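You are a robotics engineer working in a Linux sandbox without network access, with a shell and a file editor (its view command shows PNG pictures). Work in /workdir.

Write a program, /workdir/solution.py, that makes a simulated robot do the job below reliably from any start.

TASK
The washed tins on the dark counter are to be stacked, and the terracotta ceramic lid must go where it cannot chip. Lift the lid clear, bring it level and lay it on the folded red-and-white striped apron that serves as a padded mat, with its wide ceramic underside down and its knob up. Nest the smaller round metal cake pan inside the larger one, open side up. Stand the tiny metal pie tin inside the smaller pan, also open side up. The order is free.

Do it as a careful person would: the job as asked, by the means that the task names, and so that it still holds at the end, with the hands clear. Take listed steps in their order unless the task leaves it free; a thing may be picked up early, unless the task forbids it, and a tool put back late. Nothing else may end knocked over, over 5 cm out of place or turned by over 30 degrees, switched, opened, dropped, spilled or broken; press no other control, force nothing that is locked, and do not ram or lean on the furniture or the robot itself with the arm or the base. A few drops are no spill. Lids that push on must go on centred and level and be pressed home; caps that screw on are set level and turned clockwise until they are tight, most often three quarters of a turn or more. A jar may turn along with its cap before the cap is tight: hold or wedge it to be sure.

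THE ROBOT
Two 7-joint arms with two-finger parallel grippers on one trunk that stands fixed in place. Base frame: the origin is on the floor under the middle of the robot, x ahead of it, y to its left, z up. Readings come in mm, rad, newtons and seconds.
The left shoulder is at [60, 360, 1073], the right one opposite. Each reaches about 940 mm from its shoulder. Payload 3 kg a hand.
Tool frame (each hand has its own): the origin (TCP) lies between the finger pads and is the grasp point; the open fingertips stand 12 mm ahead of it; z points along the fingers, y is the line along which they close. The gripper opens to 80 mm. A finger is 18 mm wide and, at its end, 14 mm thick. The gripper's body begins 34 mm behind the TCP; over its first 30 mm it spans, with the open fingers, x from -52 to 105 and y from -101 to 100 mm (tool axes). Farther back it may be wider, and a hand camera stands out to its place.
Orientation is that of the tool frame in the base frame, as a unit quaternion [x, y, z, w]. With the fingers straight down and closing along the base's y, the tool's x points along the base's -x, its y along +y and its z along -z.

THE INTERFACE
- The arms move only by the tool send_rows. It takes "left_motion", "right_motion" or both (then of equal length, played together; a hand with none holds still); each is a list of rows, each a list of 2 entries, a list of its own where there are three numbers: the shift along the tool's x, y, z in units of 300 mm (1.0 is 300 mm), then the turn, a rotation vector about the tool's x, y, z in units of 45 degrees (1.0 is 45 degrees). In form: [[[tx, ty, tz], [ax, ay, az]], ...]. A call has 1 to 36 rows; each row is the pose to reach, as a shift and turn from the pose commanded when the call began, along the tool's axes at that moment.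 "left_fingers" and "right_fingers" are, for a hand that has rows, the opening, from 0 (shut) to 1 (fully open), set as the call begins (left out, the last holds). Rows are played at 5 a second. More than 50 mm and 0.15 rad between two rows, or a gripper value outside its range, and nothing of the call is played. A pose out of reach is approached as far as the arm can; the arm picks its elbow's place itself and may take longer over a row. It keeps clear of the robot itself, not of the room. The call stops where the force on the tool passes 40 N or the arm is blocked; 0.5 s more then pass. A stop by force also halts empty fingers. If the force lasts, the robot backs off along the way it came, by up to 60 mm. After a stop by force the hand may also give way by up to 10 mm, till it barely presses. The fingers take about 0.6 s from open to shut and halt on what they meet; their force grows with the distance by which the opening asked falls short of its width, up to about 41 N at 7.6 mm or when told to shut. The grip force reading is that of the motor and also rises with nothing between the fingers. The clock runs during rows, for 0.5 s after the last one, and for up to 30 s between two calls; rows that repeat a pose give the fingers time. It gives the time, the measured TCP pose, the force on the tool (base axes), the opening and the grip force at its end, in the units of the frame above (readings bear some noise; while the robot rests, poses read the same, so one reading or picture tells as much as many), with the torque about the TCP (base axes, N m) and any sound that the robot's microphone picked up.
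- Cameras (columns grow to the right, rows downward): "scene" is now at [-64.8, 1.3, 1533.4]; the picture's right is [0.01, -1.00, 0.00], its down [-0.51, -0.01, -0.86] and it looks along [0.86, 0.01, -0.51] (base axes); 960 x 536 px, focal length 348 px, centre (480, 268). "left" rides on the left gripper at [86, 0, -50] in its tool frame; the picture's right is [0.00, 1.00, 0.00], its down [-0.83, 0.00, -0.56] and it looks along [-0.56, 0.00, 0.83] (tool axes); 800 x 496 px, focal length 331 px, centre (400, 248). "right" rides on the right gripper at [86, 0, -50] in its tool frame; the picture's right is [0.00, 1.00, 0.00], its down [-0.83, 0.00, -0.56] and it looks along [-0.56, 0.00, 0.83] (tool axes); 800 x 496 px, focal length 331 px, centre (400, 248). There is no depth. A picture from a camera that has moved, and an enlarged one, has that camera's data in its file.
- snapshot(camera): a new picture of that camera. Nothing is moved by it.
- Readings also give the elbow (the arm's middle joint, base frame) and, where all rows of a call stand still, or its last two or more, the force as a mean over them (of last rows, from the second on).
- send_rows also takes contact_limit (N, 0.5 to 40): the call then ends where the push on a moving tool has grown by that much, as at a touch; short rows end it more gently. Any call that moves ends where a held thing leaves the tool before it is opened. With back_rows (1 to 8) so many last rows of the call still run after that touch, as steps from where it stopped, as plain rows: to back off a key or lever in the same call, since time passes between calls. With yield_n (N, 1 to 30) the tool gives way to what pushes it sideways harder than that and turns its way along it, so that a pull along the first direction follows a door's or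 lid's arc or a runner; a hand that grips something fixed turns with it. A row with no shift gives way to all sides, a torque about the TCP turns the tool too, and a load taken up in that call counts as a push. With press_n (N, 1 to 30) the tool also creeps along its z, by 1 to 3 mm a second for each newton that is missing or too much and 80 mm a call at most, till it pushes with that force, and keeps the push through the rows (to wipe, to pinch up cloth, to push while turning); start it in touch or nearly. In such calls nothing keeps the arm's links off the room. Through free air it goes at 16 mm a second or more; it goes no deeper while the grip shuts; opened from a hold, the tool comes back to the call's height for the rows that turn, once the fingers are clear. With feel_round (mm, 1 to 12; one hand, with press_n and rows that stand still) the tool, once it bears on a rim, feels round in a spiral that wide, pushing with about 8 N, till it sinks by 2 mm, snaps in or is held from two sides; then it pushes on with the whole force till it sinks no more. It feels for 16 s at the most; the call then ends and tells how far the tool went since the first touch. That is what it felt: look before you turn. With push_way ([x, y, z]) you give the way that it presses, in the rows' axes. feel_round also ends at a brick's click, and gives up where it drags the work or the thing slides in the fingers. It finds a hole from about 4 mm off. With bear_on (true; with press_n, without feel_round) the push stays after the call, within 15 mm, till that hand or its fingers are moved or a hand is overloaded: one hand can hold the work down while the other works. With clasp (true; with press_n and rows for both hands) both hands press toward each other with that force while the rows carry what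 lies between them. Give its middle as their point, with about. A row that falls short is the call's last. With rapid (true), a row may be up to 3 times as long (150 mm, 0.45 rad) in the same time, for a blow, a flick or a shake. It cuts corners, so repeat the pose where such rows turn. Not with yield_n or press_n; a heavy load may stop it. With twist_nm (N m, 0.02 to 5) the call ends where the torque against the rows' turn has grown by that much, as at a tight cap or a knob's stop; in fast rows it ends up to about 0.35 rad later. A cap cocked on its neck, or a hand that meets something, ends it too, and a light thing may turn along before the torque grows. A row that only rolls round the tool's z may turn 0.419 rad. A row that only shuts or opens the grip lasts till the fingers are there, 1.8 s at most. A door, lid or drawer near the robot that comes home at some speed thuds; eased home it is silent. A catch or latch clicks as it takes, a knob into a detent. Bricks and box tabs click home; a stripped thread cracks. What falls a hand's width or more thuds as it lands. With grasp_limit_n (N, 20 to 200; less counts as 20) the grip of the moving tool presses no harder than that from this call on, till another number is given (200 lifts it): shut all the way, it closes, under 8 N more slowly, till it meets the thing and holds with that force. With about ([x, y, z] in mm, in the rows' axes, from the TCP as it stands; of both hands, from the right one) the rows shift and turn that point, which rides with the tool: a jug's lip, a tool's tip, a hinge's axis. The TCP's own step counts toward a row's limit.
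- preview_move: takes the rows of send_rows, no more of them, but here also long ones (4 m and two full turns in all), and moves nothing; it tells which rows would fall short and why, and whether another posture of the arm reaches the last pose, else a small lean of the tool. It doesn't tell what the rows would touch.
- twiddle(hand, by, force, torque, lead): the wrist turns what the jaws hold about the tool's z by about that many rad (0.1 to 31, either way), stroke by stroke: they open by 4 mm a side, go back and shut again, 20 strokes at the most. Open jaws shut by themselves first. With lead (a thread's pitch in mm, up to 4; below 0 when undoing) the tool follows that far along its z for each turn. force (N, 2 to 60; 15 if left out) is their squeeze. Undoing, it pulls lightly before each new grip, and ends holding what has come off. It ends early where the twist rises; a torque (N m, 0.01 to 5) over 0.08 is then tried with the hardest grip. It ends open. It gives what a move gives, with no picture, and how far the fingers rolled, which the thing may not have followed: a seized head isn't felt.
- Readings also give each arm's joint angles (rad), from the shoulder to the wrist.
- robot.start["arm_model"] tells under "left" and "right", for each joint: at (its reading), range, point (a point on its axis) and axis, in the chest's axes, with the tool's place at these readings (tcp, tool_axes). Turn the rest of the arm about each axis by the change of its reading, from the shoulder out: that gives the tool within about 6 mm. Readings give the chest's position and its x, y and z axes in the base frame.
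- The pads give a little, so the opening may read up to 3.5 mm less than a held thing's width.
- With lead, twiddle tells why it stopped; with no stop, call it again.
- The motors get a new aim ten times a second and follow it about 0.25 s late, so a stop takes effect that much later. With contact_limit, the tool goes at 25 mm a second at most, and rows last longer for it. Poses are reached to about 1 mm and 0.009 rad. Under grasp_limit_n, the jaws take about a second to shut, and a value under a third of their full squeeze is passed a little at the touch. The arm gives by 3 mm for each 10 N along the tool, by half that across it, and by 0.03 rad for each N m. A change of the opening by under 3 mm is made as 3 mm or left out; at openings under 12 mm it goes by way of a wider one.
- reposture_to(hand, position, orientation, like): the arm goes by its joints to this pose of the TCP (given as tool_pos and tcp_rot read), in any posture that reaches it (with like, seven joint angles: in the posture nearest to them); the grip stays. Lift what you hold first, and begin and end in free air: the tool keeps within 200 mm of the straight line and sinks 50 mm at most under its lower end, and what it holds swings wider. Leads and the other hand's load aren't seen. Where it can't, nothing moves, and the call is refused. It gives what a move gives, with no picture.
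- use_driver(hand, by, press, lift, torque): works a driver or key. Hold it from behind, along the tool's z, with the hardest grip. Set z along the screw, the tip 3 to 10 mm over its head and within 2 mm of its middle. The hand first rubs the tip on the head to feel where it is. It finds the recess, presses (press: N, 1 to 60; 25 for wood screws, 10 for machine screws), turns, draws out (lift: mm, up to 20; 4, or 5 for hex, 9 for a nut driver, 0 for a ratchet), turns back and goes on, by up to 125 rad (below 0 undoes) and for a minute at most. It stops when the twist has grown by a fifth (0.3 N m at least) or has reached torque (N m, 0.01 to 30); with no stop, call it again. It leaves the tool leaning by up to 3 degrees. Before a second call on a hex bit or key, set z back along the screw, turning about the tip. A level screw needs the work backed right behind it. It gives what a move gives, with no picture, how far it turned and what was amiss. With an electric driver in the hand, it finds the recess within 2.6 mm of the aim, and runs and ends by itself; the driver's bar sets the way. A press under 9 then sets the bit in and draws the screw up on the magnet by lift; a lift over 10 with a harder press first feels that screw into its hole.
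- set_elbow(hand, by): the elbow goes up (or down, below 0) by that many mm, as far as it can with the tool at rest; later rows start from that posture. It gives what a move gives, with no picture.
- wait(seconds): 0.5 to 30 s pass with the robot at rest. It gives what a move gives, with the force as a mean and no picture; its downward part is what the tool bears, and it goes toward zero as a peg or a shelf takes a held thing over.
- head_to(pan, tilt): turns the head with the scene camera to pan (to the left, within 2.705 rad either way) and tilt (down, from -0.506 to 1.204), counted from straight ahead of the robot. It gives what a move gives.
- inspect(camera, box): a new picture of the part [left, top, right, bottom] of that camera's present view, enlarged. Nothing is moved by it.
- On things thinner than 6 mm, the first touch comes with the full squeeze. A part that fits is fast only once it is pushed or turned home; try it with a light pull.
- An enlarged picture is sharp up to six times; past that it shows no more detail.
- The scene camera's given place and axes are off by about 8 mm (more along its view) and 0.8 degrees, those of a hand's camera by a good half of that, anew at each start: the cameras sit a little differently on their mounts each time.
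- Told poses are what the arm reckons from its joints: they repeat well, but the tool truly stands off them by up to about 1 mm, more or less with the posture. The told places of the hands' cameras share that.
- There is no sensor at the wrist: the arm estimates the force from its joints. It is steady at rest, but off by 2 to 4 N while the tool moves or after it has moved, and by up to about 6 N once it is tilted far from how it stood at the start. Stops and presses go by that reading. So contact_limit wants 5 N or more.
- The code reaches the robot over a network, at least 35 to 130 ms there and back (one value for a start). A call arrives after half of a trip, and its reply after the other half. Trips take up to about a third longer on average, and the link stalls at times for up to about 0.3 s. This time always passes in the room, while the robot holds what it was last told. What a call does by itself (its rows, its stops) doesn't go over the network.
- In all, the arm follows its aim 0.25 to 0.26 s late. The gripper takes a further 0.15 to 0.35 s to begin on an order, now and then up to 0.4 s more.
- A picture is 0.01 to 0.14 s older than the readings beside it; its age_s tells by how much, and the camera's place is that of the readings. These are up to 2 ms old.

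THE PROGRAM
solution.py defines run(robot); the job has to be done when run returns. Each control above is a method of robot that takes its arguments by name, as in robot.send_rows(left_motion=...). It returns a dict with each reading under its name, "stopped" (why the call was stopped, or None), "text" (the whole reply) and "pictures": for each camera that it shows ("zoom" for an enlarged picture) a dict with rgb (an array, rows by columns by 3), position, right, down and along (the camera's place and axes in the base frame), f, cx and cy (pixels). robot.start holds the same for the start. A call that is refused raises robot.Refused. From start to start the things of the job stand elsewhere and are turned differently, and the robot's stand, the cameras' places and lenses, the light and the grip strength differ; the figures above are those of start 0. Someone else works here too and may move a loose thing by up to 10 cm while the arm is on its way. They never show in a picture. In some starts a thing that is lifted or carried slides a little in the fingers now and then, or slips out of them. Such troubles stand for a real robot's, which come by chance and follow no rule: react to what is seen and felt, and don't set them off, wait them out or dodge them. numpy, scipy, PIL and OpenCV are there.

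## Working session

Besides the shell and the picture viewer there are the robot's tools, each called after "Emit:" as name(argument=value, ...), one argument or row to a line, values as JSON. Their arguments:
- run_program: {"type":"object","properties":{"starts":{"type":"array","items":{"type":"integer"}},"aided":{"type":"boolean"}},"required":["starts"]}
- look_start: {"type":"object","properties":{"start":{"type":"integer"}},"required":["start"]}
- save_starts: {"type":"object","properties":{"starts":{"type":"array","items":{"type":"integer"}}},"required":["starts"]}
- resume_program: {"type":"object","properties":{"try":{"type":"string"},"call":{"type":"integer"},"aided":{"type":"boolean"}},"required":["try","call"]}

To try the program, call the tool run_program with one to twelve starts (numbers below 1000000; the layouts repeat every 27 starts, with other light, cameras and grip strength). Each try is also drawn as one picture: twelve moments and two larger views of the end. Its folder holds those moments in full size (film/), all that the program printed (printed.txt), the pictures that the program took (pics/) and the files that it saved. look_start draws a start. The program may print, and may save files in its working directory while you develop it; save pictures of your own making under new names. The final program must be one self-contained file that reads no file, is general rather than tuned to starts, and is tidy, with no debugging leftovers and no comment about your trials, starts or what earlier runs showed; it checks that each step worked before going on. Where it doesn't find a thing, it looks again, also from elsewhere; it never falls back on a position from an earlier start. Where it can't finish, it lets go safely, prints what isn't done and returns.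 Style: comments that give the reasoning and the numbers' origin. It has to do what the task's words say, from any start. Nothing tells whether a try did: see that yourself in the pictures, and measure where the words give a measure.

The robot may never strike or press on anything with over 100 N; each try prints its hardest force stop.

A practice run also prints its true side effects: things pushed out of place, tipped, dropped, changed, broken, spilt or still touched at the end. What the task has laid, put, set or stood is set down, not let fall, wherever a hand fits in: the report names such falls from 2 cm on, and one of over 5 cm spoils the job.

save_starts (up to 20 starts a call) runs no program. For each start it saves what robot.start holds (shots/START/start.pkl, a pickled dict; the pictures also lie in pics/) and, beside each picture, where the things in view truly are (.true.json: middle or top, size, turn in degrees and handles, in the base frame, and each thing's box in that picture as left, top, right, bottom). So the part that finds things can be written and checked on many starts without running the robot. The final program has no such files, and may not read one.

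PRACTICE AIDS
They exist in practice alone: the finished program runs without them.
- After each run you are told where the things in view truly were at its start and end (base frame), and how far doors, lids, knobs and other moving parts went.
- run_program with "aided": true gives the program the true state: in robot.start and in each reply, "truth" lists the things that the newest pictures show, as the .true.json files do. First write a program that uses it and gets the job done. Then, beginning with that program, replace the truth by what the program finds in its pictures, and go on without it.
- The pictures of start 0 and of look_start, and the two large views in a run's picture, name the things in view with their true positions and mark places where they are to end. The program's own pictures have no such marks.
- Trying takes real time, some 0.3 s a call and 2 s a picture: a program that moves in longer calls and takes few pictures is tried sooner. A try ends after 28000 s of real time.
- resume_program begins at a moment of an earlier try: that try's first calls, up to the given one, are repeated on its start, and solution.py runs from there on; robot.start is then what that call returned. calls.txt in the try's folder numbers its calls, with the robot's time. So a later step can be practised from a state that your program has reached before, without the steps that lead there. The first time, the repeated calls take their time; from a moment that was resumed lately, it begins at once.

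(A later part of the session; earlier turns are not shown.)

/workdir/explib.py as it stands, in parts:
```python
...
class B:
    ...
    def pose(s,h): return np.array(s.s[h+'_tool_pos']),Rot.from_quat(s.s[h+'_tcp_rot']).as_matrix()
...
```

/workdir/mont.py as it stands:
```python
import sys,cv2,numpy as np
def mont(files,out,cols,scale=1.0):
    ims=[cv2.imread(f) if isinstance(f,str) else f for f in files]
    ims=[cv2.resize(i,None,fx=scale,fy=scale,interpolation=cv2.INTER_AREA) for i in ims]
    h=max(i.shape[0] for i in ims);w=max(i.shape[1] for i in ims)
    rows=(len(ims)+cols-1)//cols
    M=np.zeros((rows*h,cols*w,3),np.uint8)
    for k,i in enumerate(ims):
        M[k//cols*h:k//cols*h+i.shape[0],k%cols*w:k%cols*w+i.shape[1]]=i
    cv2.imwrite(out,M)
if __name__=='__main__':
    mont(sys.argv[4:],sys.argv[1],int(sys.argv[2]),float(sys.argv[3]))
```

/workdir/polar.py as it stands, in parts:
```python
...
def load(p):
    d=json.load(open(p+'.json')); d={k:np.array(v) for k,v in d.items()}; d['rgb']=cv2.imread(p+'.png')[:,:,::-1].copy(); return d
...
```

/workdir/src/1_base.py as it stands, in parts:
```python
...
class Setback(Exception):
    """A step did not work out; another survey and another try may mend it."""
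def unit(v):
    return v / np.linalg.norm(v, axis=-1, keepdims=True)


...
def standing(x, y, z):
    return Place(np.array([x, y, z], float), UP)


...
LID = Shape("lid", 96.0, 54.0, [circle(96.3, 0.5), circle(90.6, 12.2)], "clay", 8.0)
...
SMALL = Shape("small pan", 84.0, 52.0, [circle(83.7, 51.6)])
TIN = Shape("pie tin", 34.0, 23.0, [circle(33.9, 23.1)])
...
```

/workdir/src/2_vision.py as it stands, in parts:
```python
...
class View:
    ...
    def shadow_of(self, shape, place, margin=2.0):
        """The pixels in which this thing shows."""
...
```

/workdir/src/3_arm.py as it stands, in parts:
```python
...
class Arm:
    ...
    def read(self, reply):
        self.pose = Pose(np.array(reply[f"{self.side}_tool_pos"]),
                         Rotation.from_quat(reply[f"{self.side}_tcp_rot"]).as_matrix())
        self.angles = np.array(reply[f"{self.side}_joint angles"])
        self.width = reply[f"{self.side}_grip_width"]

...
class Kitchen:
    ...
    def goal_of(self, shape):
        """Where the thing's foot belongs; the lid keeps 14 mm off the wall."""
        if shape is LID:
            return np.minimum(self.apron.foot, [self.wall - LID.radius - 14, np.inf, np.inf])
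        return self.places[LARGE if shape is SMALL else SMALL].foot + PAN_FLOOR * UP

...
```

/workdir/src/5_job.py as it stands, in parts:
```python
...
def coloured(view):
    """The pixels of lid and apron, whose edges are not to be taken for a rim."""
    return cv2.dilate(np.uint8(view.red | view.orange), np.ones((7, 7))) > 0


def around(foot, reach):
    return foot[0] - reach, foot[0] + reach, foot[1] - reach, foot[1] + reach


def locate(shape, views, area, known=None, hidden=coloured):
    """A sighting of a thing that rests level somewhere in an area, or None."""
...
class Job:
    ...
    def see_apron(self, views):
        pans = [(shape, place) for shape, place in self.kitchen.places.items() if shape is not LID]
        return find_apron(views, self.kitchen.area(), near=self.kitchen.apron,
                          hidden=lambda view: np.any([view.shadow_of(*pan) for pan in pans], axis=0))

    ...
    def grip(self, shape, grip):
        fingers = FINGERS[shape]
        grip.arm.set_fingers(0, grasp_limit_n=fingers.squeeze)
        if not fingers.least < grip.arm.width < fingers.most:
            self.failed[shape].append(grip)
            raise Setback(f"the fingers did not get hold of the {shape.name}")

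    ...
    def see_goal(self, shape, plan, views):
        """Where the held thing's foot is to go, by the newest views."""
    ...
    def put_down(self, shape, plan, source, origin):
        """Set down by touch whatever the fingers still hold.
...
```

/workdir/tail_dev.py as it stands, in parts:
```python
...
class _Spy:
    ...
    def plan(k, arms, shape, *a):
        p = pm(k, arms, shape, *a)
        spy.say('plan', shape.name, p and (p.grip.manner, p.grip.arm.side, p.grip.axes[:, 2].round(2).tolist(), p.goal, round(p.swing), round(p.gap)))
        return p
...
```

```bash
cd /workdir && cat src/4_plan.py
```

```text
# ---------------------------------------------------------------------------- choosing a grip

# offset and axes give the tool's pose from a level thing's foot; cost ranks the grips.
# A grip's manner is to "lift", or to draw the thing along the counter by a "nip" or a "hook".
Grip = namedtuple("Grip", "cost arm offset axes manner", defaults=["lift"])
Plan = namedtuple("Plan", "grip goal holders swing gap")
# The openings to go in with and to let go, the widths that a good hold reads, and the limit
# of the squeeze: none (200) but for the thin tin.
Fingers = namedtuple("Fingers", "entry release least most squeeze")
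FINGERS = {LID: Fingers(OPEN, OPEN, 20, 42, 200), SMALL: Fingers(36, 12.5, SHUT, 12, 200),
           TIN: Fingers(OPEN, OPEN, 54, 73, 20)}
HOVER = 75.0   # over a grip: the fingertips clear every pan, and the camera sees the whole thing


def grips_for(shape, arm, place):
    """The ways in which this hand can take the thing."""
    heading = arm.heading(place.foot)
    if shape is LID:
        # The knob's head is 40 to 54 up. Tipped by 25, the camera looks straight down on it.
        for tilt, veer in itertools.product((25, 33, 15, 40), (0, -20, 20, -40, 40)):
            yield Grip(abs(tilt - 25) + abs(veer) / 4, arm, 47.5 * UP, tool_axes(heading + veer, tilt, 180))
    elif shape is SMALL:
        # The wall is pinched 15 below the rim; any deeper, and the outer finger would not fit
        # between the two pans. It flares by 9 degrees, and so do the fingers: the pan hangs level.
        for veer, spin in itertools.product(range(-180, 180, 20), (90, -90)):
            yield Grip(abs(veer) / 4 + 5 * (spin * arm.sign < 0), arm,
                       yawed(heading + veer) @ [-75, 0, 37], tool_axes(heading + veer, 9, spin))
    else:
        # Across the rim. Upright, the TCP is 3 above it, which keeps the gripper's body over
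        # the pans' rims when the tin stands in them.
        for veer in range(-180, 180, 30):
            yield Grip(abs(abs(veer) - 180) / 20, arm, 26 * UP, tool_axes(heading + veer, 0, 0))
        for tilt, veer, height in itertools.product((30, 22, 14, 38, 46), range(-90, 91, 10), (22, 26)):
            yield Grip(20 + abs(tilt - 30) / 2 + abs(veer) / 4 + 4 * (height - 22), arm, height * UP,
                       tool_axes(heading + veer, tilt, 180))


def drags_for(arm, place):
    """The ways in which this hand can draw the tin from where no lifting grip gets at it."""
    heading = arm.heading(place.foot)
    for tilt, veer in itertools.product((30, 22, 38, 14, 42, 6, 47, 53), range(-90, 91, 10)):
        axes, cost = tool_axes(heading + veer, tilt, 180), abs(tilt - 30) / 2 + abs(veer) / 4
        short = yawed(heading + veer) @ -AHEAD
        # The pads' front corners still catch the rim from up to 24 short of its middle.
        for by in (16, 24):
            yield Grip(cost + 4 * (by - 16), arm, by * short + (26 + max(0, tilt - 44) / 2) * UP, axes, "nip")
        # One finger of the open hand stands in the tin, 13 over the counter, where it has 14 of
        # play. A finger that slants by more than the wall does would ride over the rim.
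        for side, by in itertools.product((1, -1), (0, 10)) if tilt <= 30 else ():
            fingertip = axes @ [0, side * (OPEN / 2 + 7 + by), 12]
            yield Grip(20 + cost + by, arm, 13 * UP - fingertip, axes, "hook")


def upright(grip):
    return grip.axes[2, 2] < -0.99


def grip_pose(grip, place):
    frame = leaning(place.axis)
    return Pose(place.foot + frame @ grip.offset, frame @ grip.axes)


def load_of(shape, place, pose):
    """A held thing's lower and upper edge as balls in the tool frame."""
    rings = np.vstack([circle(shape.radius - 8, height, 16) for height in (8, shape.rings[-1, 0, 2] - 4)])
    points = place.foot + rings @ leaning(place.axis).T
    return np.c_[(points - pose.at) @ pose.axes, np.full(len(points), 8)]


def post_of(arm, shift=(0, 0, 0)):
    """Where a hand waits and watches: high over its side of the counter, looking down.

    With the fingers tipped by 42 degrees, the camera sees from the front edge to the wall.
    """
    axes = turn(-AHEAD * arm.sign * np.radians(8)) @ tool_axes(0, 42, 180)
    return Pose(np.add([600, -115 + 305 * arm.sign, 1390], shift) - axes @ CAMERA, axes)


def surroundings(kitchen, shape):
    """The thing and any pan that it stands in, which the fingers enter by design."""
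    foot = kitchen.places[shape].foot
    return (shape,) + tuple(pan for pan in (LARGE, SMALL)
                            if shape is TIN and apart(kitchen.places[pan].foot, foot) < 0.7 * pan.radius)


def approaches(kitchen, shape, grips, failed):
    """Cheapest first, each grip that may be in reach: its pose, and the room round the hand there.

    Grips much like the failed ones are left out.
    """
    for grip in sorted(grips, key=lambda grip: grip.cost):
        pose = grip_pose(grip, kitchen.places[shape])
        if grip.arm.may_reach(pose) and not any(
                old.arm is grip.arm and old.manner == grip.manner and np.linalg.norm(old.axes - grip.axes) < 0.2
                for old in failed):
            yield grip, pose, kitchen.gap(grip.arm.hand_balls(pose, FINGERS[shape].entry), surroundings(kitchen, shape))


def rehearse_reach(kitchen, arms, shape, arm, pose):
    start = Rehearsal(kitchen, arm, arms[1 - arms.index(arm)])
    return start.travel(raised(pose, HOVER)).straight(pose, FINGERS[shape].entry, surroundings(kitchen, shape))


def plan_move(kitchen, arms, shape, goals_for, failed=()):
    """The cheapest grip with which the whole move leaves ample room, or else the clearest.

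    goals_for gives, for a grip, the places to which it may take the thing, each with the
    things that it then rests in.
    """
    place, fingers = kitchen.places[shape], FINGERS[shape]
    grips = [grip for arm in arms for grip in grips_for(shape, arm, place)]
    need, best = TIGHT, None
    for grip, pose, room in approaches(kitchen, shape, grips, failed):
        arm, gripped = grip.arm, None
        for (goal, holders), k in itertools.product(goals_for(grip), range(5)):
            follow = arm.heading(goal) - arm.heading(place.foot)
            swing = (follow / 2, follow, 0, follow - 35, follow + 35)[k]
            down, ignored = carrying(pose, place, goal, swing), (shape,) + holders
            if room < need or not arm.may_reach(down) or kitchen.gap(arm.hand_balls(down), ignored) < need:
                continue
            gripped = gripped or rehearse_reach(kitchen, arms, shape, arm, pose)
            if gripped.gap < need:
                break
            height = kitchen.carry_height(shape, place.foot, goal)
            way = (gripped.straight(raised(pose, height - place.foot[2]), fingers.entry, surroundings(kitchen, shape))
                   .straight(raised(down, height - goal[2]), fingers.entry, (shape,), load_of(shape, place, pose))
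                   .straight(down, fingers.release, ignored).straight(backed(down, HOVER), fingers.release, ignored))
            if way.gap >= need:
                way = way.travel(post_of(arm), (shape,))
            if way.gap >= need:
                need, best = way.gap + 0.5, Plan(grip, goal, holders, swing, way.gap)
            if need > AMPLE:
                return best
    return best


def plan_drag(kitchen, arms, target, failed):
    """Like plan_move, to draw the tin along the bare counter, into the open or toward a target."""
    def awkwardness(spot):
        return apart(spot, target) - 2 * min(kitchen.room_at(spot), 100)

    place = kitchen.places[TIN]
    ends = [place.foot + yawed(way) @ AHEAD * length for way in range(0, 360, 20) for length in (90, 45)]
    ends = [end for end in sorted(ends, key=awkwardness) if awkwardness(end) < awkwardness(place.foot) - 15
            and min(kitchen.room_at(spot) for spot in np.linspace(place.foot, end, 6)[1:]) > TIN.radius + 5]
    grips = [grip for arm in arms for grip in drags_for(arm, place)]
    need, best = TIGHT, None
    for grip, pose, room in approaches(kitchen, TIN, grips, failed):
        gripped = None
        for end in ends:
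            drawn = Pose(pose.at + end - place.foot, pose.axes)
            if room < need or kitchen.gap(grip.arm.hand_balls(drawn), (TIN,)) < need:
                continue
            gripped = gripped or rehearse_reach(kitchen, arms, TIN, grip.arm, pose)
            if gripped.gap < need:
                break
            way = gripped.straight(drawn, OPEN, (TIN,)).straight(backed(drawn, HOVER), OPEN, (TIN,))
            if way.gap >= need:
                way = way.travel(post_of(grip.arm), (TIN,))
            if way.gap >= need:
                need, best = way.gap + 0.5, Plan(grip, end, (), 0, way.gap)
            if need > AMPLE:
                return best
    return best


def into_small_pan(kitchen):
    """The tin's goal. Only an upright hand gets low enough between the pans' rims."""
    goal = kitchen.goal_of(TIN)
    return lambda grip: [(goal, (LARGE, SMALL))] if upright(grip) else []


def staging_spots(kitchen, arms):
    """A few free places on the counter from which an upright hand can take the tin on."""
    front, _, right, left = kitchen.area()
    spots = [np.array([x, y, COUNTER]) for x in front + np.arange(80, 250, 40) for y in np.arange(right + 80, left, 30)]
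    # Past 100 mm more room is of no use, and a shorter way is better.
    spots.sort(key=lambda spot: 0.2 * apart(spot, kitchen.places[LARGE].foot) + 0.1 * spot[0]
               + 0.05 * apart(spot, kitchen.places[TIN].foot) - min(100, kitchen.room_at(spot)))

    def serves(spot):
        later = copy.copy(kitchen)
        later.places = {**kitchen.places, TIN: standing(*spot)}
        plan = plan_move(later, arms, TIN, into_small_pan(later))
        return plan is not None and plan.gap > 15

    return list(itertools.islice(filter(serves, spots[:30]), 3))


def plans_for(kitchen, arms, shape, failed):
    """Plans for the thing's next move, the most direct first.

    A tin that is out of an upright hand's reach is first set down nearer, and one that stands
    in a corner is first drawn out of it.
    """
    if shape is not TIN:
        goal = kitchen.goal_of(shape), (LARGE,) * (shape is SMALL)
        yield plan_move(kitchen, arms, shape, lambda grip: [goal], failed)
        return
    yield plan_move(kitchen, arms, TIN, into_small_pan(kitchen), failed)
    spots = staging_spots(kitchen, arms)
    if spots:
        yield plan_move(kitchen, arms, TIN, lambda grip: [(spot, ()) for spot in spots], failed)
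        yield plan_drag(kitchen, arms, spots[0], failed)


def choose_plan(kitchen, arms, shape, failed=()):
    """The first plan that leaves fair room, or else the clearest; None if there is none."""
    plans = []
    for plan in filter(None, plans_for(kitchen, arms, shape, failed)):
        plans.append(plan)
        if plan.gap >= FAIR:
            break
    return max(plans, key=lambda plan: plan.gap, default=None)
```

```bash
cd /workdir && cat src/5_job.py; cat tail_dev.py; cat show.sh build.sh
```

```text
# ---------------------------------------------------------------------------- the job

# The heights at which each thing's foot can rest when it is level.
RESTS = {LID: (COUNTER + LARGE.height - 2, APRON_TOP, COUNTER), LARGE: (COUNTER,),
         SMALL: (COUNTER + PAN_FLOOR / 2,), TIN: (COUNTER + PAN_FLOOR,), TUB: (COUNTER,)}
# Other places to look from, as shifts of both posts.
LOOKOUTS = (0, 0, 0), (70, 110, -50), (70, -110, -50), (-60, 0, 30)
STEPS = {LID: "lay the lid on the apron", SMALL: "nest the small pan in the large one",
         TIN: "stand the pie tin in the small pan"}


def coloured(view):
    """The pixels of lid and apron, whose edges are not to be taken for a rim."""
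    return cv2.dilate(np.uint8(view.red | view.orange), np.ones((7, 7))) > 0


def around(foot, reach):
    return foot[0] - reach, foot[0] + reach, foot[1] - reach, foot[1] + reach


def locate(shape, views, area, known=None, hidden=coloured):
    """A sighting of a thing that rests level somewhere in an area, or None."""
    hidden = None if shape is LID else hidden
    guesses = candidates(shape, views, area, [(height, UP) for height in RESTS[shape]], hidden)
    # The lid rocks by a few degrees on the pan's rim; the others stand flat.
    return best_fit(shape, guesses + [known] * (known is not None), views,
                    (12, 5, 0.06 if shape is LID else 0.02), hidden)


def locate_fallen(shape, views, last):
    """A sighting of a thing that may lean on something near where it was last, or None."""
    hidden = None if shape is LID else coloured
    axes = [UP] + [tool_axes(heading, tilt, 0)[:, 2] * -1 for tilt in (15, 32) for heading in range(0, 360, 45)]
    stances = list(itertools.product(np.arange(COUNTER, COUNTER + 75, 12), axes))
    guesses = candidates(shape, views, around(last.foot, 120), stances, hidden, either=True, count=8)
    sighting = best_fit(shape, guesses, views, (12, 12, 0.25), hidden)
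    return sighting if sighting and sighting.share > 0.75 else None


class Job:
    def __init__(self, robot):
        self.robot = robot
        self.arms = [Arm(robot, side) for side in SIDES]
        self.kitchen = Kitchen()
        self.calibrated = False
        self.failed = {shape: [] for shape in STEPS}   # grips that went wrong
        self.undone = list(STEPS)

    def work(self):
        """Survey and move until all is seen in place. Without trouble it takes five rounds."""
        for rounds_left in range(15, -1, -1):
            try:
                if not self.calibrated:
                    self.calibrate()
                self.survey()
                self.undone = [shape for shape in STEPS if not self.in_place(shape)]
                if not self.undone or not rounds_left:
                    return
                self.move(self.undone[0])
            except (Setback, self.robot.Refused) as setback:
                print("Setback:", setback)

    # Getting about

    def rehearse(self, arm):
        return Rehearsal(self.kitchen, arm, self.arms[1 - self.arms.index(arm)], margin=0.05)

    def go(self, way, least=TIGHT):
        """Play a rehearsed way, and check that the hand got to its end."""
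        if way.gap < least:
            raise Setback(f"no clear way for the {way.arm.side} arm")
        stopped = way.arm.play(way.poses)
        if stopped or np.linalg.norm(way.arm.pose.at - way.pose.at) > 5:
            raise Setback(stopped or f"the {way.arm.side} arm fell short")

    def travel(self, arm, goal):
        if np.linalg.norm(goal.at - arm.pose.at) > 3 or np.abs(goal.axes - arm.pose.axes).max() > 0.03:
            # A hand that stands in a tight place may leave it by a way that is no tighter.
            here = self.kitchen.gap(arm.balls(arm.angles, OPEN))
            self.go(self.rehearse(arm).travel(goal, detours=150), min(TIGHT, here - 1))

    def take_posts(self, shift=(0, 0, 0)):
        for arm in sorted(self.arms, key=lambda arm: (round(arm.pose.at[2], -2), -arm.sign * shift[1])):
            self.travel(arm, post_of(arm, shift))
            if arm.width < OPEN - 5:
                arm.set_fingers(OPEN)

    # Looking

    def look(self, *arms):
        """A new view from each of these hands, or from both."""
        blockers = np.vstack([arm.balls(arm.angles, arm.width) for arm in self.arms])
        return [View(self.robot.snapshot(camera=arm.side)["pictures"][arm.side], arm.side,
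                     arm.camera_error, blockers) for arm in arms or self.arms]

    def find_furniture(self, left, right):
        """Place the wall, the counter's right end and the tubs; tells whether all were seen."""
        tub = locate(TUB, [left], (520, 900, 150, 600), hidden=None)
        wall = counter_edge([left, right], np.linspace([0, -450, COUNTER], [0, 150, COUNTER], 30), AHEAD, (850, 1150))
        end = counter_edge([right], np.linspace([520, 0, COUNTER], [980, 0, COUNTER], 24), -LEFT, (350, 750))
        if tub is None or wall is None or end is None:
            return False
        self.kitchen.tub, self.kitchen.wall, self.kitchen.right_end = tub.place, wall, -end
        return True

    def calibrate(self):
        """Find how the hand cameras sit: each looks at the things from afar and from three sides."""
        kitchen = self.kitchen
        for shift in LOOKOUTS:
            self.take_posts(shift)
            views = self.look()
            if self.find_furniture(*views):
                # As yet the two cameras disagree, so each is asked alone.
                for shape, view in itertools.product((LID, SMALL, TIN), views):
                    sighting = locate(shape, [view], kitchen.area())
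                    if sighting and sighting.share > 0.8:
                        kitchen.places[shape] = sighting.place
                if LID in kitchen.places:
                    break
        else:
            raise Setback("the counter and the lid are not to be seen")
        self.take_posts()
        x, y, _ = kitchen.places[LID].foot
        kitchen.places[LARGE] = standing(x, y, COUNTER)
        for arm in self.arms:
            for spin in (180, 90, 0):
                axes = tool_axes(0, 0, spin * arm.sign)
                middle = np.array([x, y + 90 + 80 * arm.sign, COUNTER + 185])
                way = self.rehearse(arm).travel(Pose(middle + 40 * axes[:, 0], axes))
                if way.gap > ROOMY - 5:
                    self.go(way)
                    views += self.look(arm)
            self.travel(arm, post_of(arm))
        sightings = [(view, shape, locate(shape, [view], around(place.foot, 30)))
                     for view in views for shape, place in kitchen.places.items()]
        errors = mounting_errors([entry for entry in sightings if entry[2] and entry[2].share > 0.8])
        for arm in self.arms:
            arm.camera_error = errors[arm.side]
        self.calibrated = True

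    def survey(self):
        """Find every thing anew, from the posts or else from other places."""
        kitchen = self.kitchen
        missing, apron = [LID, LARGE, SMALL, TIN], None
        for shift in LOOKOUTS:
            self.take_posts(shift)
            views = self.look()
            self.find_furniture(*views)
            for shape in list(missing):
                last = kitchen.places.get(shape)
                sighting = locate(shape, views, kitchen.area(), last)
                if sighting is None and last is not None and shape is not LARGE:
                    sighting = locate_fallen(shape, views, last)
                if sighting:
                    kitchen.places[shape] = sighting.place
                    missing.remove(shape)
                elif shape is LARGE and LID not in missing and kitchen.places[LID].foot[2] > RESTS[LID][0] - 10:
                    kitchen.places[LARGE] = standing(*kitchen.places[LID].foot[:2], COUNTER)   # under its lid
                    missing.remove(shape)
            apron = apron or self.see_apron(views)
            if apron and not missing:
                kitchen.apron = apron
                self.take_posts()
                return
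        raise Setback("not to be seen: " + ", ".join([shape.name for shape in missing] + ["apron"] * (not apron)))

    def see_apron(self, views):
        pans = [(shape, place) for shape, place in self.kitchen.places.items() if shape is not LID]
        return find_apron(views, self.kitchen.area(), near=self.kitchen.apron,
                          hidden=lambda view: np.any([view.shadow_of(*pan) for pan in pans], axis=0))

    def in_place(self, shape):
        """Whether the thing lies level, at its goal's height and well within it."""
        place, goal = self.kitchen.places[shape], self.kitchen.goal_of(shape)
        play = {LID: 20, SMALL: LARGE.radius - SMALL.radius, TIN: SMALL.radius - TIN.radius}[shape]
        return apart(place.foot, goal) < play and abs(place.foot[2] - goal[2]) < 6 and tilt_of(place) < 6

    # Moving a thing

    def move(self, shape):
        """Take a thing to its goal, or a stage nearer; the hand ends open and clear of it."""
        plan = choose_plan(self.kitchen, self.arms, shape, self.failed[shape])
        if plan is None:
            self.failed[shape].clear()
            raise Setback(f"no way to grip the {shape.name}")
        arm, manner = plan.grip.arm, plan.grip.manner
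        self.reach_for(shape, plan.grip)
        source, origin = arm.pose, self.kitchen.places[shape].foot
        try:
            if manner != "hook":
                self.grip(shape, plan.grip)
            if manner == "lift":
                self.deliver(shape, plan)
            else:
                self.drag(plan)
        except (Setback, self.robot.Refused):
            if manner == "lift":
                self.put_down(shape, plan, source, origin)
            raise
        finally:
            self.let_go(arm, shape)

    def reach_for(self, shape, grip):
        """Bring the open fingers round the thing, looking at it twice on the way down."""
        kitchen, arm = self.kitchen, grip.arm
        self.travel(arm, raised(grip_pose(grip, kitchen.places[shape]), HOVER))
        if FINGERS[shape].entry < OPEN:
            arm.set_fingers(FINGERS[shape].entry)
        for height in (35, 0):   # at 35 the fingertips are still 13 over the thing
            expected = kitchen.places[shape]
            sighting = fit(shape, expected, self.look(arm), (8, 2, 0.02), hidden=None if shape is LID else coloured)
            if not sighting.sure or apart(sighting.place.foot, expected.foot) > 10:
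                arm.feel_toward(raised(arm.pose, 40), 5)
                raise Setback(f"the {shape.name} is no longer where it was")
            kitchen.places[shape] = sighting.place
            if arm.feel_toward(raised(grip_pose(grip, sighting.place), height), 5):
                self.failed[shape].append(grip)
                arm.feel_toward(raised(arm.pose, HOVER), 5)
                raise Setback(f"the hand met something on its way to the {shape.name}")

    def grip(self, shape, grip):
        fingers = FINGERS[shape]
        grip.arm.set_fingers(0, grasp_limit_n=fingers.squeeze)
        if not fingers.least < grip.arm.width < fingers.most:
            self.failed[shape].append(grip)
            raise Setback(f"the fingers did not get hold of the {shape.name}")

    def drag(self, plan):
        """Draw the tin along the counter, and see that it came along."""
        arm, start = plan.grip.arm, self.kitchen.places[TIN]
        arm.feel_toward(Pose(arm.pose.at + (plan.goal - start.foot) * [1, 1, 0], arm.pose.axes), 5)
        sighting = locate(TIN, self.look(), around(plan.goal, 100))
        if sighting:
            self.kitchen.places[TIN] = sighting.place
        if apart(self.kitchen.places[TIN].foot, start.foot) < 15:
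            self.failed[TIN].append(plan.grip)
            raise Setback("the pie tin did not come along")

    def deliver(self, shape, plan):
        """Carry the held thing low, line it up over its goal, and lower it till it rests."""
        kitchen, arm = self.kitchen, plan.grip.arm
        goal, swing = plan.goal, plan.swing
        self.lift(arm, shape, kitchen.carry_height(shape, kitchen.places[shape].foot, goal))
        for _ in range(8):
            views = self.look()
            held = self.see_held(shape, views)
            goal = self.see_goal(shape, plan, views)
            height = kitchen.carry_height(shape, np.r_[held.foot[:2], goal[2]], goal)
            if held.foot[2] - droop(shape, held) < height - 12:
                self.lift(arm, shape, height)
            self.carry(shape, self.way_over(shape, plan, goal, height, swing))
            swing = 0
            # After a long move or a large turn the thing is measured again before it goes down.
            if apart(held.foot, goal) < 10 and droop(shape, held) < 8 and self.lower(arm, shape, goal):
                return
        raise Setback(f"the {shape.name} does not come to rest at its goal")

    def lift(self, arm, shape, height):
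        """Straight up, till the held thing's lowest edge is at this height."""
        held = self.kitchen.places[shape]
        up = raised(arm.pose, height - held.foot[2] + droop(shape, held))
        self.carry(shape, self.rehearse(arm).straight(up, arm.width, (LID, LARGE, SMALL, TIN), step=20))

    def way_over(self, shape, plan, goal, height, swing):
        """A way that levels the held thing over its goal, swung so that it can go down there."""
        arm, held = plan.grip.arm, self.kitchen.places[shape]
        load = load_of(shape, held, arm.pose) if apart(held.foot, goal) > 15 else None
        if droop(shape, held) < 4:   # as level as the pictures can tell
            held = standing(*held.foot)
        best_gap, best = -np.inf, None
        for extra in (0, 12, -12, 25, -25, 45, -45):
            over = carrying(arm.pose, held, np.r_[goal[:2], height], swing + extra)
            way = self.rehearse(arm).straight(over, arm.width, (shape,), load, step=20)
            gap = way.straight(raised(over, goal[2] - height), FINGERS[shape].release, (shape,) + plan.holders).gap
            if best is None or gap > best_gap + 2:
                best_gap, best = gap, way
            if best_gap > TIGHT:
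                break
        if best_gap < 0:
            raise Setback(f"no clear way for the {shape.name}")
        return best

    def carry(self, shape, way):
        before = way.arm.pose
        try:
            self.go(way, least=0)
        finally:
            self.ride(way.arm, shape, before)

    def ride(self, arm, shape, before):
        """Move a held thing's place along with the hand, and check that it is still held."""
        place, change = self.kitchen.places[shape], arm.pose.axes @ before.axes.T
        self.kitchen.places[shape] = Place(arm.pose.at + change @ (place.foot - before.at), change @ place.axis)
        if arm.width < SHUT:
            raise Setback(f"the {shape.name} slipped out of the fingers")

    def lower(self, arm, shape, goal):
        """Set the held thing down by touch; tells whether it is then seen to rest at its goal."""
        before = arm.pose
        drop = self.kitchen.places[shape].foot[2] - goal[2]
        if not arm.feel_toward(raised(before, 12 - drop), 5):
            arm.feel_toward(raised(before, -10 - drop), 2.5)
        self.ride(arm, shape, before)
        held = self.see_held(shape, self.look())
        return abs(held.foot[2] - goal[2]) < 9 and droop(shape, held) < 10

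    def see_held(self, shape, views):
        """Measure how the thing hangs: it settles in the grip, and it may slide."""
        expected = self.kitchen.places[shape]
        hidden = None if shape is LID else coloured
        sightings = [fit(shape, expected, views, spread, reach, hidden)
                     for spread, reach in (((4, 4, 0.06), 10), ((12, 12, 0.25), 28))]
        sighting = max(sightings, key=lambda s: s.share * s.extent + 0.05 * (s is sightings[0]))
        if not sighting.sure:
            raise Setback(f"the {shape.name} is not to be seen in the hand")
        self.kitchen.places[shape] = sighting.place
        return sighting.place

    def see_goal(self, shape, plan, views):
        """Where the held thing's foot is to go, by the newest views."""
        kitchen = self.kitchen
        if shape is LID:
            apron = self.see_apron(views)
            if apron is None:
                raise Setback("the apron is not to be seen")
            kitchen.apron = apron
            return kitchen.goal_of(LID)
        if not plan.holders:
            return plan.goal
        pan, held = plan.holders[-1], kitchen.places[shape]
        last = kitchen.places[pan]
        sighting = locate(pan, views, around(last.foot, 120), last,
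                          lambda view: coloured(view) | view.shadow_of(shape, held))
        if sighting is None:
            raise Setback(f"the {pan.name} is not to be seen")
        for holder in plan.holders:
            kitchen.places[holder] = standing(*kitchen.places[holder].foot + (sighting.place.foot - last.foot) * [1, 1, 0])
        goal = kitchen.goal_of(shape)
        if shape is SMALL:   # off centre by 9, which leaves room for the outer finger
            goal = goal + 9 * unit((held.foot - plan.grip.arm.pose.at) * [1, 1, 0])
        return goal

    def put_down(self, shape, plan, source, origin):
        """Set down by touch whatever the fingers still hold.

        Over its goal it goes straight down; from elsewhere, back to where it was taken.
        """
        arm, foot = plan.grip.arm, self.kitchen.places[shape].foot
        if arm.width < SHUT or np.linalg.norm(arm.pose.at - source.at) < 3:
            return
        drop = foot[2] - plan.goal[2]
        if apart(foot, plan.goal) > 30:
            if apart(arm.pose.at, source.at) > 15:
                over = raised(source, self.kitchen.carry_height(shape, np.r_[foot[:2], origin[2]], origin) - origin[2])
                arm.feel_toward(raised(arm.pose, max(0, over.at[2] - arm.pose.at[2])), 5)
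                arm.feel_toward(over, 5)
            drop = arm.pose.at[2] - source.at[2]
        if arm.width > SHUT:
            arm.feel_toward(raised(arm.pose, -drop - 10), 3)

    def let_go(self, arm, shape):
        """Open, and draw the fingers off along their own length."""
        arm.set_fingers(FINGERS[shape].release, grasp_limit_n=200)
        arm.feel_toward(backed(arm.pose, 30), 5)
        arm.play(arm.line(arm.pose, backed(arm.pose, HOVER - 30), 20))


def run(robot):
    job = Job(robot)
    job.work()
    for shape in job.undone:
        print("Not done:", STEPS[shape])
    if not job.undone:
        print("Done: the lid lies on the apron, and the pans and the tin are nested.")


import pickle, time, traceback
_run = run
_NAMES = {LID: 'filter lid', LARGE: 'round cake pan', SMALL: 'small cake pan', TIN: 'empty pie tin'}
class _Spy:
    def __init__(s, r): s.r = r; s.start = r.start; s.Refused = r.Refused; s.T = {}; s.log = []; s.n = 0; s.out = open('dev.txt', 'w')
    def say(s, *a): print(f'[{s.n}]', *a, file=s.out, flush=True)
    def __getattr__(s, name):
        def call(**k):
            o = getattr(s.r, name)(**k); s.n += 1
            for t in o.get('truth', []): s.T[t['name']] = t
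            s.log.append((name, k, {a: b for a, b in o.items() if a != 'pictures'}))
            if name == 'send_rows':
                h = 'left' if 'left_motion' in k else 'right'
                s.say('  rows', h[0], len(k[h + '_motion']), {a: b for a, b in k.items() if 'motion' not in a}, o[h + '_tool_pos'], 'F', o[h + '_contact_force'], 'w', o[h + '_grip_width'], (o['stopped'] or '')[:110], [f'{a}: {b}' for a, b in o.items() if 'sound' in a or 'reach' in a or 'hear' in a])
            return o
        return call
def run(robot):
    spy = _Spy(robot); np.set_printoptions(suppress=True, precision=1)
    def told(job, shape):
        p = job.kitchen.places.get(shape); t = spy.T.get(_NAMES[shape])
        if p is None: return 'none'
        c = p.foot + p.axis * shape.height / 2
        return f'{shape.name} {p.foot} tilt {tilt_of(p):.1f}' + (f' err {c - t["centre"]} true tilt {t["tilt"]}' if t else '')
    def wrap(name, after):
        f = getattr(Job, name)
        def g(job, *a, **k):
            t = time.time()
            try: r = f(job, *a, **k)
            except Exception as e: spy.say(name, 'RAISED', repr(e)); raise
            spy.say(name, f'{time.time() - t:.0f}s', after(job, r, *a))
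            return r
        setattr(Job, name, g)
    wrap('calibrate', lambda j, r: [a.camera_error * [1, 1, 1, 1e3, 1e3, 1e3] for a in j.arms])
    wrap('survey', lambda j, r: '\n     '.join([f'wall {j.kitchen.wall} end {j.kitchen.right_end} tub {j.kitchen.tub.foot} apron {j.kitchen.apron}'] + [told(j, s) for s in _NAMES]))
    wrap('reach_for', lambda j, r, s, g: told(j, s))
    wrap('see_held', lambda j, r, s, v: told(j, s))
    wrap('see_goal', lambda j, r, *a: r)
    wrap('drag', lambda j, r, *a: told(j, TIN))
    wrap('lower', lambda j, r, *a: r)
    wrap('move', lambda j, r, s: s.name)
    g = globals(); pm = g['choose_plan']; ft = g['fit']; depth = []
    def plan(k, arms, shape, *a):
        p = pm(k, arms, shape, *a)
        spy.say('plan', shape.name, p and (p.grip.manner, p.grip.arm.side, p.grip.axes[:, 2].round(2).tolist(), p.goal, round(p.swing), round(p.gap)))
        return p
    g['choose_plan'] = plan
    fits = []
    def fit_(shape, guess, views, spread, *a, **k):
        s = ft(shape, guess, views, spread, *a, **k)
        if spread[0] in (4, 8) or spread[2] > 0.2: spy.say('   fit', shape.name, spread, s.place.foot, f'{tilt_of(s.place):.1f} share {s.share:.2f} extent {s.extent:.2f}')
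        return s
    g['fit'] = fit_
    if 'arm_model' not in robot.start or robot.start['time'] > 0:
        import glob, re
        for f in sorted(glob.glob('/workdir/runs/*/log.pkl')):
            try: text = open(f.replace('log.pkl', 'dev.txt')).read(); st, log = pickle.load(open(f, 'rb'))
            except Exception: continue
            hit = [i for i, e in enumerate(log) if 'time' in e[2] and abs(e[2]['time'] - robot.start['time']) < 3 and all(np.abs(np.subtract(e[2][h + '_tool_pos'], robot.start[h + '_tool_pos'])).max() < 0.25 for h in SIDES)]
            if hit and 'calibrate' in text: break
        spy.say('resumed from', f)
        spy.start = {**st, **robot.start}
        errs = [np.array(x.replace(',', ' ').split(), float) / [1, 1, 1, 1e3, 1e3, 1e3] for x in re.findall(r'array\(\[([^\]]*)\]', [l for l in text.split('\n') if 'calibrate' in l][0])]
        init = Job.__init__
        def init2(job, r):
            init(job, r); job.calibrated = True
            for a, e in zip(job.arms, errs): a.camera_error = e
            job.kitchen.places = {s: standing(0, 0, 0) for s in (LARGE, SMALL, TIN)}
        Job.__init__ = init2
    try: _run(spy)
    finally: pickle.dump((robot.start, spy.log), open('log.pkl', 'wb'))
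#!/bin/bash
# short view of a dev log
grep -v "rows . [0-9]* {} .* w [0-9.]*  \[\]" /workdir/runs/$1/dev.txt | grep -v '   fit' | grep -v "rows . [0-9]* {'contact_limit': 6} .* w [0-9.]*  \[\]" | grep -v "^     \(lid\|large\)" | sed "s/: the force on the tool changed.*//; s/'grasp_limit_n': //; s/apron Mat(foot=array//; s/  */ /g" | cut -c1-${2:-150}
#!/bin/bash
# build.sh [tail]  ->  solution.py
cd /workdir; cat src/[0-9]_*.py $1 > solution.py; python3 -m py_compile solution.py && wc -l solution.py
```

```bash
cd /workdir && ls runs; ./show.sh 014_start4 | tail -40; ls runs/014_start4/pics | sed -n '1,80p' | tr '\n' ' '; cat dev.py | head -60
```

```text
003_start0
004_start0
005_start0
006_start0
006_start13
006_start14
006_start20
006_start24
006_start29
006_start38
006_start4
007_start0
007_start29
008_start12
008_start13
008_start19
008_start20
008_start24
008_start4
009_start12
010_start13
011_start4
012_start19
013_start4
014_start4
[217] move RAISED Setback('the small pan is not to be seen')
[220] survey 10s wall 1015.0 end -578.0 tub [704.7 316.4 903.1] ([ 802., -456., 925.]), yaw=9)
 small pan [ 667.1 -173.8 907.5] tilt 0.5 err [-0.1 -0.7 -1.5] true tilt 0
 pie tin [618.4 45.8 904.4] tilt 1.0 err [ 0.3 -1.1 -1.1] true tilt 0
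[220] plan pie tin ('lift', 'right', [0.0, 0.0, -1.0], array([ 667.1, -173.8, 911.5]), -9, 18)
[225] reach_for 18s pie tin [617.4 46.3 904.8] tilt 0.5 err [-0.6 -0.6 -0.7] true tilt 0
[226] rows r 6 {'right_fingers': 0.0, 20} [617.4, 46.6, 931.2] F [1.2, 0.1, 0.1] w 65.5 []
[229] see_held 0s pie tin [617.2 46.9 986.7] tilt 0.7 err [-0.7 0.1 0.2] true tilt 0
[229] see_goal RAISED Setback('the small pan is not to be seen')
[231] rows r 10 {'contact_limit': 6} [617.9, 47.1, 931.0] F [0.4, 1.1, 1.1] w 65.5 stopped in row 7 (right hand)
[232] rows r 5 {'contact_limit': 6} [618.0, 47.2, 931.0] F [0.6, 0.2, -0.1] w 65.5 stopped in row 3 (right hand)
[233] rows r 6 {'right_fingers': 1.0, 200} [617.9, 46.7, 931.0] F [0.3, 0.6, 0.0] w 79.6 []
[235] move RAISED Setback('the small pan is not to be seen')
[238] survey 9s wall 1015.0 end -578.0 tub [704.8 316.9 902.8] ([ 802., -456., 925.]), yaw=9)
 small pan [ 667.1 -173.5 907.6] tilt 0.5 err [-0.1 -0.3 -1.4] true tilt 0
 pie tin [618.7 45.7 904.5] tilt 0.8 err [ 0.7 -0.1 -1. ] true tilt 0
[238] plan pie tin ('lift', 'right', [0.0, 0.0, -1.0], array([ 667.1, -173.5, 911.6]), 0, 18)
[243] reach_for 20s pie tin [617.7 46. 904.9] tilt 0.8 err [-0.2 0.2 -0.6] true tilt 0
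[244] rows r 6 {'right_fingers': 0.0, 20} [617.9, 45.8, 930.8] F [1.3, -0.3, -0.2] w 65.5 []
[247] see_held 0s pie tin [617.2 46.1 987.1] tilt 0.7 err [-1.7 0.2 -0.4] true tilt 0
[247] see_goal RAISED Setback('the small pan is not to be seen')
[249] rows r 10 {'contact_limit': 6} [618.5, 45.5, 930.4] F [0.5, 0.0, 1.4] w 65.5 stopped in row 8 (right hand)
[250] rows r 5 {'contact_limit': 6} [618.7, 45.5, 930.4] F [-0.8, -0.1, 1.4] w 65.5 stopped in row 3 (right hand)
[251] rows r 6 {'right_fingers': 1.0, 200} [618.6, 45.5, 930.4] F [-1.0, 0.0, 1.4] w 79.6 []
[253] move RAISED Setback('the small pan is not to be seen')
[256] survey 9s wall 1015.0 end -578.0 tub [704.8 316.6 903.1] ([ 802., -456., 925.]), yaw=9)
 small pan [ 667.1 -173.3 907.9] tilt 0.4 err [-0.1 -0.2 -1.1] true tilt 0
 pie tin [619.2 45.4 904.9] tilt 0.6 err [ 0.2 -0.5 -0.6] true tilt 0
[256] plan pie tin ('lift', 'right', [0.0, 0.0, -1.0], array([ 667.1, -173.3, 911.9]), -9, 17)
[261] reach_for 21s pie tin [618.4 45.5 905. ] tilt 0.6 err [-0.6 -0.3 -0.5] true tilt 0
[262] rows r 6 {'right_fingers': 0.0, 20} [618.5, 45.7, 931.0] F [0.2, -0.1, -0.7] w 65.5 []
[265] see_held 0s pie tin [617. 45.7 986.4] tilt 0.5 err [-0.9 -0.3 -0.1] true tilt 0
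[265] see_goal RAISED Setback('the small pan is not to be seen')
[267] rows r 10 {'contact_limit': 6} [617.7, 45.9, 931.1] F [-0.2, -0.4, 2.7] w 65.5 stopped in row 7 (right hand)
[268] rows r 5 {'contact_limit': 6} [617.8, 46.0, 931.0] F [-0.4, -0.8, 0.8] w 65.5 stopped in row 3 (right hand)
[269] rows r 6 {'right_fingers': 1.0, 200} [617.8, 46.0, 931.0] F [-0.4, -0.8, 0.8] w 79.4 []
[271] move RAISED Setback('the small pan is not to be seen')
[274] survey 10s wall 1015.0 end -578.0 tub [705. 316.7 903. ] ([ 802., -456., 925.]), yaw=9)
 small pan [ 667.1 -173.7 907.5] tilt 0.4 err [ 0. -0.5 -1.5] true tilt 0
 pie tin [618.4 45.5 904.2] tilt 0.8 err [ 0.4 -0.4 -1.3] true tilt 0
103_left.json 103_left.png 104_right.json 104_right.png 107_left.json 107_left.png 109_left.json 109_left.png 113_left.json 113_left.png 114_right.json 114_right.png 120_left.json 120_left.png 121_right.json 121_right.png 123_left.json 123_left.png 126_left.json 126_left.png 130_left.json 130_left.png 131_right.json 131_right.png 134_left.json 134_left.png 135_right.json 135_right.png 140_left.json 140_left.png 141_right.json 141_right.png 147_left.json 147_left.png 148_right.json 148_right.png 150_right.json 150_right.png 153_right.json 153_right.png 157_left.json 157_left.png 158_right.json 158_right.png 168_left.json 168_left.png 169_right.json 169_right.png 171_right.json 171_right.png 173_right.json 173_right.png 178_left.json 178_left.png 179_right.json 179_right.png 188_left.json 188_left.png 189_right.json 189_right.png 191_right.json 191_right.png 193_right.json 193_right.png 198_left.json 198_left.png 199_right.json 199_right.png 208_left.json 208_left.png 209_right.json 209_right.png 211_right.json 211_right.png 213_right.json 213_right.png 218_left.json 218_left.png 219_right.json 219_right.png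 import json,pickle,cv2,numpy as np,glob,time
src=''.join(open(f).read() for f in sorted(glob.glob('/workdir/src/[0-9]_*.py')))
exec(compile(src,'core','exec'))
from mont import mont
def loadpic(p):
    d=json.load(open(p+'.json')); d['rgb']=cv2.imread(p+'.png')[:,:,::-1].copy(); return d
def truth(s):
    T={}
    for c in ['scene','left','right']:
        for t in json.load(open(f'/workdir/shots/{s%27}/pics/000_{c}.true.json'))['things']: T[t['name']]=t
    return T
```

View /workdir/runs/014_start4/pics/157_left.png

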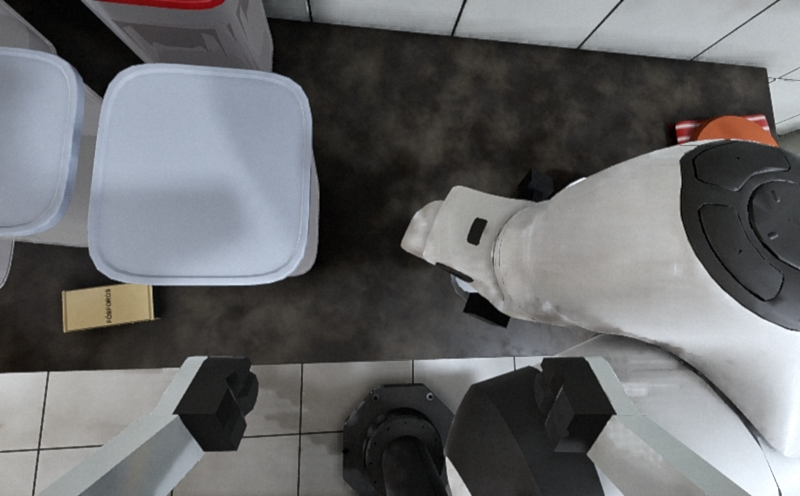

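View /workdir/runs/014_start4/pics/158_right.png

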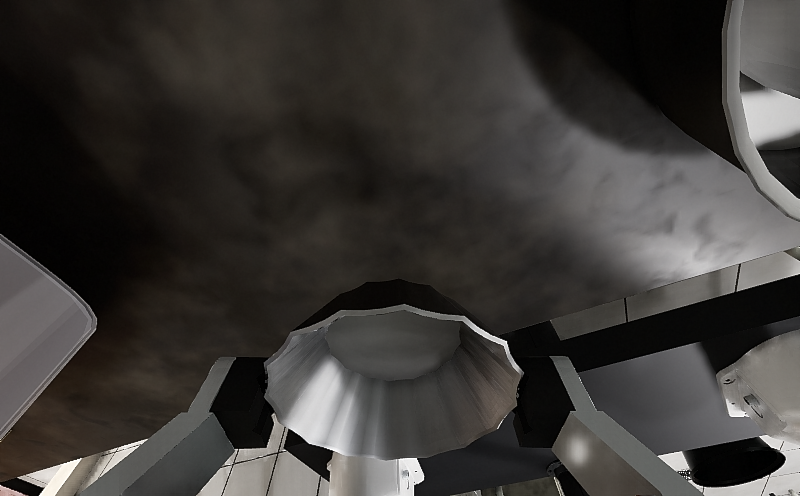

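```bash
cd /workdir && python3 - <<'E'
import re
p='src/5_job.py'; s=open(p).read()
old=s[s.index('    def see_goal(self'):s.index('    def put_down(self')]
new='''    def see_goal(self, shape, plan, views):
        """Where the held thing's foot is to go, by the newest views.

        The arm often hides the goal at first. It is then taken to be where it was last seen,
        till the carrying hand is over it and sees it.
        """
        kitchen = self.kitchen
        if shape is LID:
            kitchen.apron = self.see_apron(views) or kitchen.apron
            return kitchen.goal_of(LID)
        if not plan.holders:
            return plan.goal
        pan, held = plan.holders[-1], kitchen.places[shape]
        last = kitchen.places[pan]
        sighting = locate(pan, views, around(last.foot, 120), last,
                          lambda view: coloured(view) | view.shadow_of(shape, held))
        if sighting:
            shift = (sighting.place.foot - last.foot) * [1, 1, 0]
            for holder in plan.holders:
                kitchen.places[holder] = standing(*kitchen.places[holder].foot + shift)
        goal = kitchen.goal_of(shape)
        if shape is SMALL:   # off centre by 9, which leaves room for the outer finger
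            goal = goal + 9 * unit((held.foot - plan.grip.arm.pose.at) * [1, 1, 0])
        return goal

'''
s=s.replace(old,new)
s=s.replace('''        except (Setback, self.robot.Refused):
            if manner == "lift":
                self.put_down''','''        except (Setback, self.robot.Refused):
            self.failed[shape].append(plan.grip)
            if manner == "lift":
                self.put_down''')
s=s.replace('''        if not fingers.least < grip.arm.width < fingers.most:
            self.failed[shape].append(grip)
''','''        if not fingers.least < grip.arm.width < fingers.most:
''')
s=s.replace('''            self.failed[TIN].append(plan.grip)
            raise Setback("the pie tin did not come along")''','''            raise Setback("the pie tin did not come along")''')
open(p,'w').write(s)
E
./build.sh tail_dev.py; sed -n 76,84p runs/008_start19/calls.txt; sed -n 120,128p runs/008_start24/calls.txt | cut -c1-200
```

```text
1372 solution.py
76 139.8 s snapshot
77 152.0 s send_rows
78 152.1 s snapshot
79 154.6 s send_rows
80 159.7 s send_rows
81 159.7 s snapshot
82 159.8 s snapshot
83 162.4 s snapshot
84 162.5 s snapshot
120 233.0 s send_rows
121 233.1 s snapshot
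122 233.2 s snapshot
123 235.4 s send_rows
124 237.4 s send_rows
125 238.8 s send_rows
```

Emit:
resume_program(
  try="008_start19",
  call=80,
  aided=true,
)

```text
start 19: the program crashed; ended at 160 s after 0 calls; force stops 0; side effects: none; picture: runs/015_start19/film.png
truly, at the start (base frame, mm): filter lid middle [665.0, -120.0, 993.0], turned 0.0 degrees; folded apron middle [871.0, -403.0, 915.0], turned -15.0 degrees; small cake pan middle [671.0, 133.0, 931.0], turned -7.0 degrees; empty pie tin middle [902.0, -138.0, 917.0], turned -75.0 degrees; dirty pan top [671.0, 133.0, 909.0], turned -7.0 degrees; cocoa tub lid middle [702.0, 365.0, 1086.0], turned 0.0 degrees; cocoa tub middle [702.0, 365.0, 996.0], turned 0.0 degrees; yellow macaron drawer middle [899.0, -294.0, 1273.0], slid to 0.0 (shut 0.0, open 115.0); round cake pan middle [662.0, -120.0, 936.0], turned 0.0 degrees; green macaron drawer middle [899.0, -166.0, 1273.0], slid to 0.0 (shut 0.0, open 115.0); purple butterfly drawer middle [899.0, -294.0, 1358.0], slid to 0.0 (shut 0.0, open 115.0); orange butterfly drawer middle [899.0, -422.0, 1358.0], slid to 0.0 (shut 0.0, open 115.0); pink macaron drawer middle [899.0, -38.0, 1273.0], slid to 0.0 (shut 0.0, open 115.0); brown leaf drawer middle [899.0, -166.0, 1358.0], slid to 0.0 (shut 0.0, open 115.0); red heart drawer middle [899.0, -294.0, 1443.0], slid to 0.0 (shut 0.0, open 115.0); green leaf drawer middle [899.0, -38.0, 1358.0], slid to 0.0 (shut 0.0, open 115.0)
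truly, at the end (base frame, mm): filter lid middle [868.0, -392.0, 952.0], turned -12.0 degrees; folded apron middle [871.0, -403.0, 915.0], turned -15.0 degrees; small cake pan middle [667.0, -123.0, 935.0], turned -11.0 degrees; round pan top [660.0, -119.0, 909.0], turned -1.0 degrees; empty pie tin middle [954.0, -145.0, 917.0], turned -75.0 degrees; dirty pan top [667.0, -123.0, 913.0], turned -11.0 degrees; cocoa tub lid middle [702.0, 365.0, 1086.0], turned 0.0 degrees; brown macaron drawer middle [899.0, -422.0, 1273.0], slid to 0.0 (shut 0.0, open 115.0); orange butterfly drawer middle [899.0, -422.0, 1358.0], slid to 0.0 (shut 0.0, open 115.0); yellow macaron drawer middle [899.0, -294.0, 1273.0], slid to 0.0 (shut 0.0, open 115.0); purple butterfly drawer middle [899.0, -294.0, 1358.0], slid to 0.0 (shut 0.0, open 115.0); white heart drawer middle [899.0, -422.0, 1443.0], slid to 0.0 (shut 0.0, open 115.0); red heart drawer middle [899.0, -294.0, 1443.0], slid to 0.0 (shut 0.0, open 115.0); cocoa tub middle [702.0, 365.0, 996.0], turned 0.0 degrees; pink macaron drawer middle [899.0, -38.0, 1273.0], slid to 0.0 (shut 0.0, open 115.0); green leaf drawer middle [899.0, -38.0, 1358.0], slid to 0.0 (shut 0.0, open 115.0)
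truly, parts that move: yellow macaron drawer slides from 0 (shut) to 115 (open) mm: 0 at the start, 0 to 0 on the way, 0 at the end; green macaron drawer slides from 0 (shut) to 115 (open) mm: 0 at the start, 0 to 0 on the way, 0 at the end; purple butterfly drawer slides from 0 (shut) to 115 (open) mm: 0 at the start, 0 to 0 on the way, 0 at the end; orange butterfly drawer slides from 0 (shut) to 115 (open) mm: 0 at the start, 0 to 0 on the way, 0 at the end; pink macaron drawer slides from 0 (shut) to 115 (open) mm: 0 at the start, 0 to 0 on the way, 0 at the end; brown leaf drawer slides from 0 (shut) to 115 (open) mm: 0 at the start, 0 to 0 on the way, 0 at the end; red heart drawer slides from 0 (shut) to 115 (open) mm: 0 at the start, 0 to 0 on the way, 0 at the end; green leaf drawer slides from 0 (shut) to 115 (open) mm: 0 at the start, 0 to 0 on the way, 0 at the end
Traceback (most recent call last):
  File "solution.py", line 1364, in run
    errs = [np.array(x.replace(',', ' ').split(), float) / [1, 1, 1, 1e3, 1e3, 1e3] for x in re.findall(r'array\(\[([^\]]*)\]', [l for l in text.split('\n') if 'calibrate' in l][0])]
                                                                                                                                ~~~~~~~~~~~~~~~~~~~~~~~~~~~~~~~~~~~~~~~~~~~~~~~~~^^^
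IndexError: list index out of range
```

```bash
cd /workdir && cat runs/015_start19/dev.txt; ls runs/015_start19 runs/008_start19; python3 - <<'E'
import pickle
st,log=pickle.load(open('runs/008_start19/log.pkl','rb'))
print(len(log))
for i in range(74,min(len(log),84)):
    e=log[i]; print(i+1,e[0],e[2].get('time'),e[2].get('left_tool_pos'),e[2].get('right_tool_pos'))
E
tail -3 runs/015_start19/calls.txt; grep -c calibrate runs/008_start19/dev.txt
```

```text
[0] resumed from /workdir/runs/014_start4/log.pkl
runs/008_start19:
calls.txt
dev.txt
film
film.png
log.pkl
pics
printed.txt
solution.py

runs/015_start19:
calls.txt
dev.txt
film
film.png
printed.txt
solution.py
106
75 snapshot None None None
76 snapshot None None None
77 send_rows 152.0 [570.5, 176.3, 1296.3] [901.2, -140.4, 1003.8]
78 snapshot None None None
79 send_rows 154.6 [570.5, 176.3, 1296.3] [901.2, -140.4, 1044.2]
80 send_rows 159.7 [570.5, 176.1, 1296.3] [570.6, -407.9, 1297.5]
81 snapshot None None None
82 snapshot None None None
83 snapshot None None None
84 snapshot None None None
78 152.1 s snapshot
79 154.6 s send_rows
80 159.7 s send_rows
1
```

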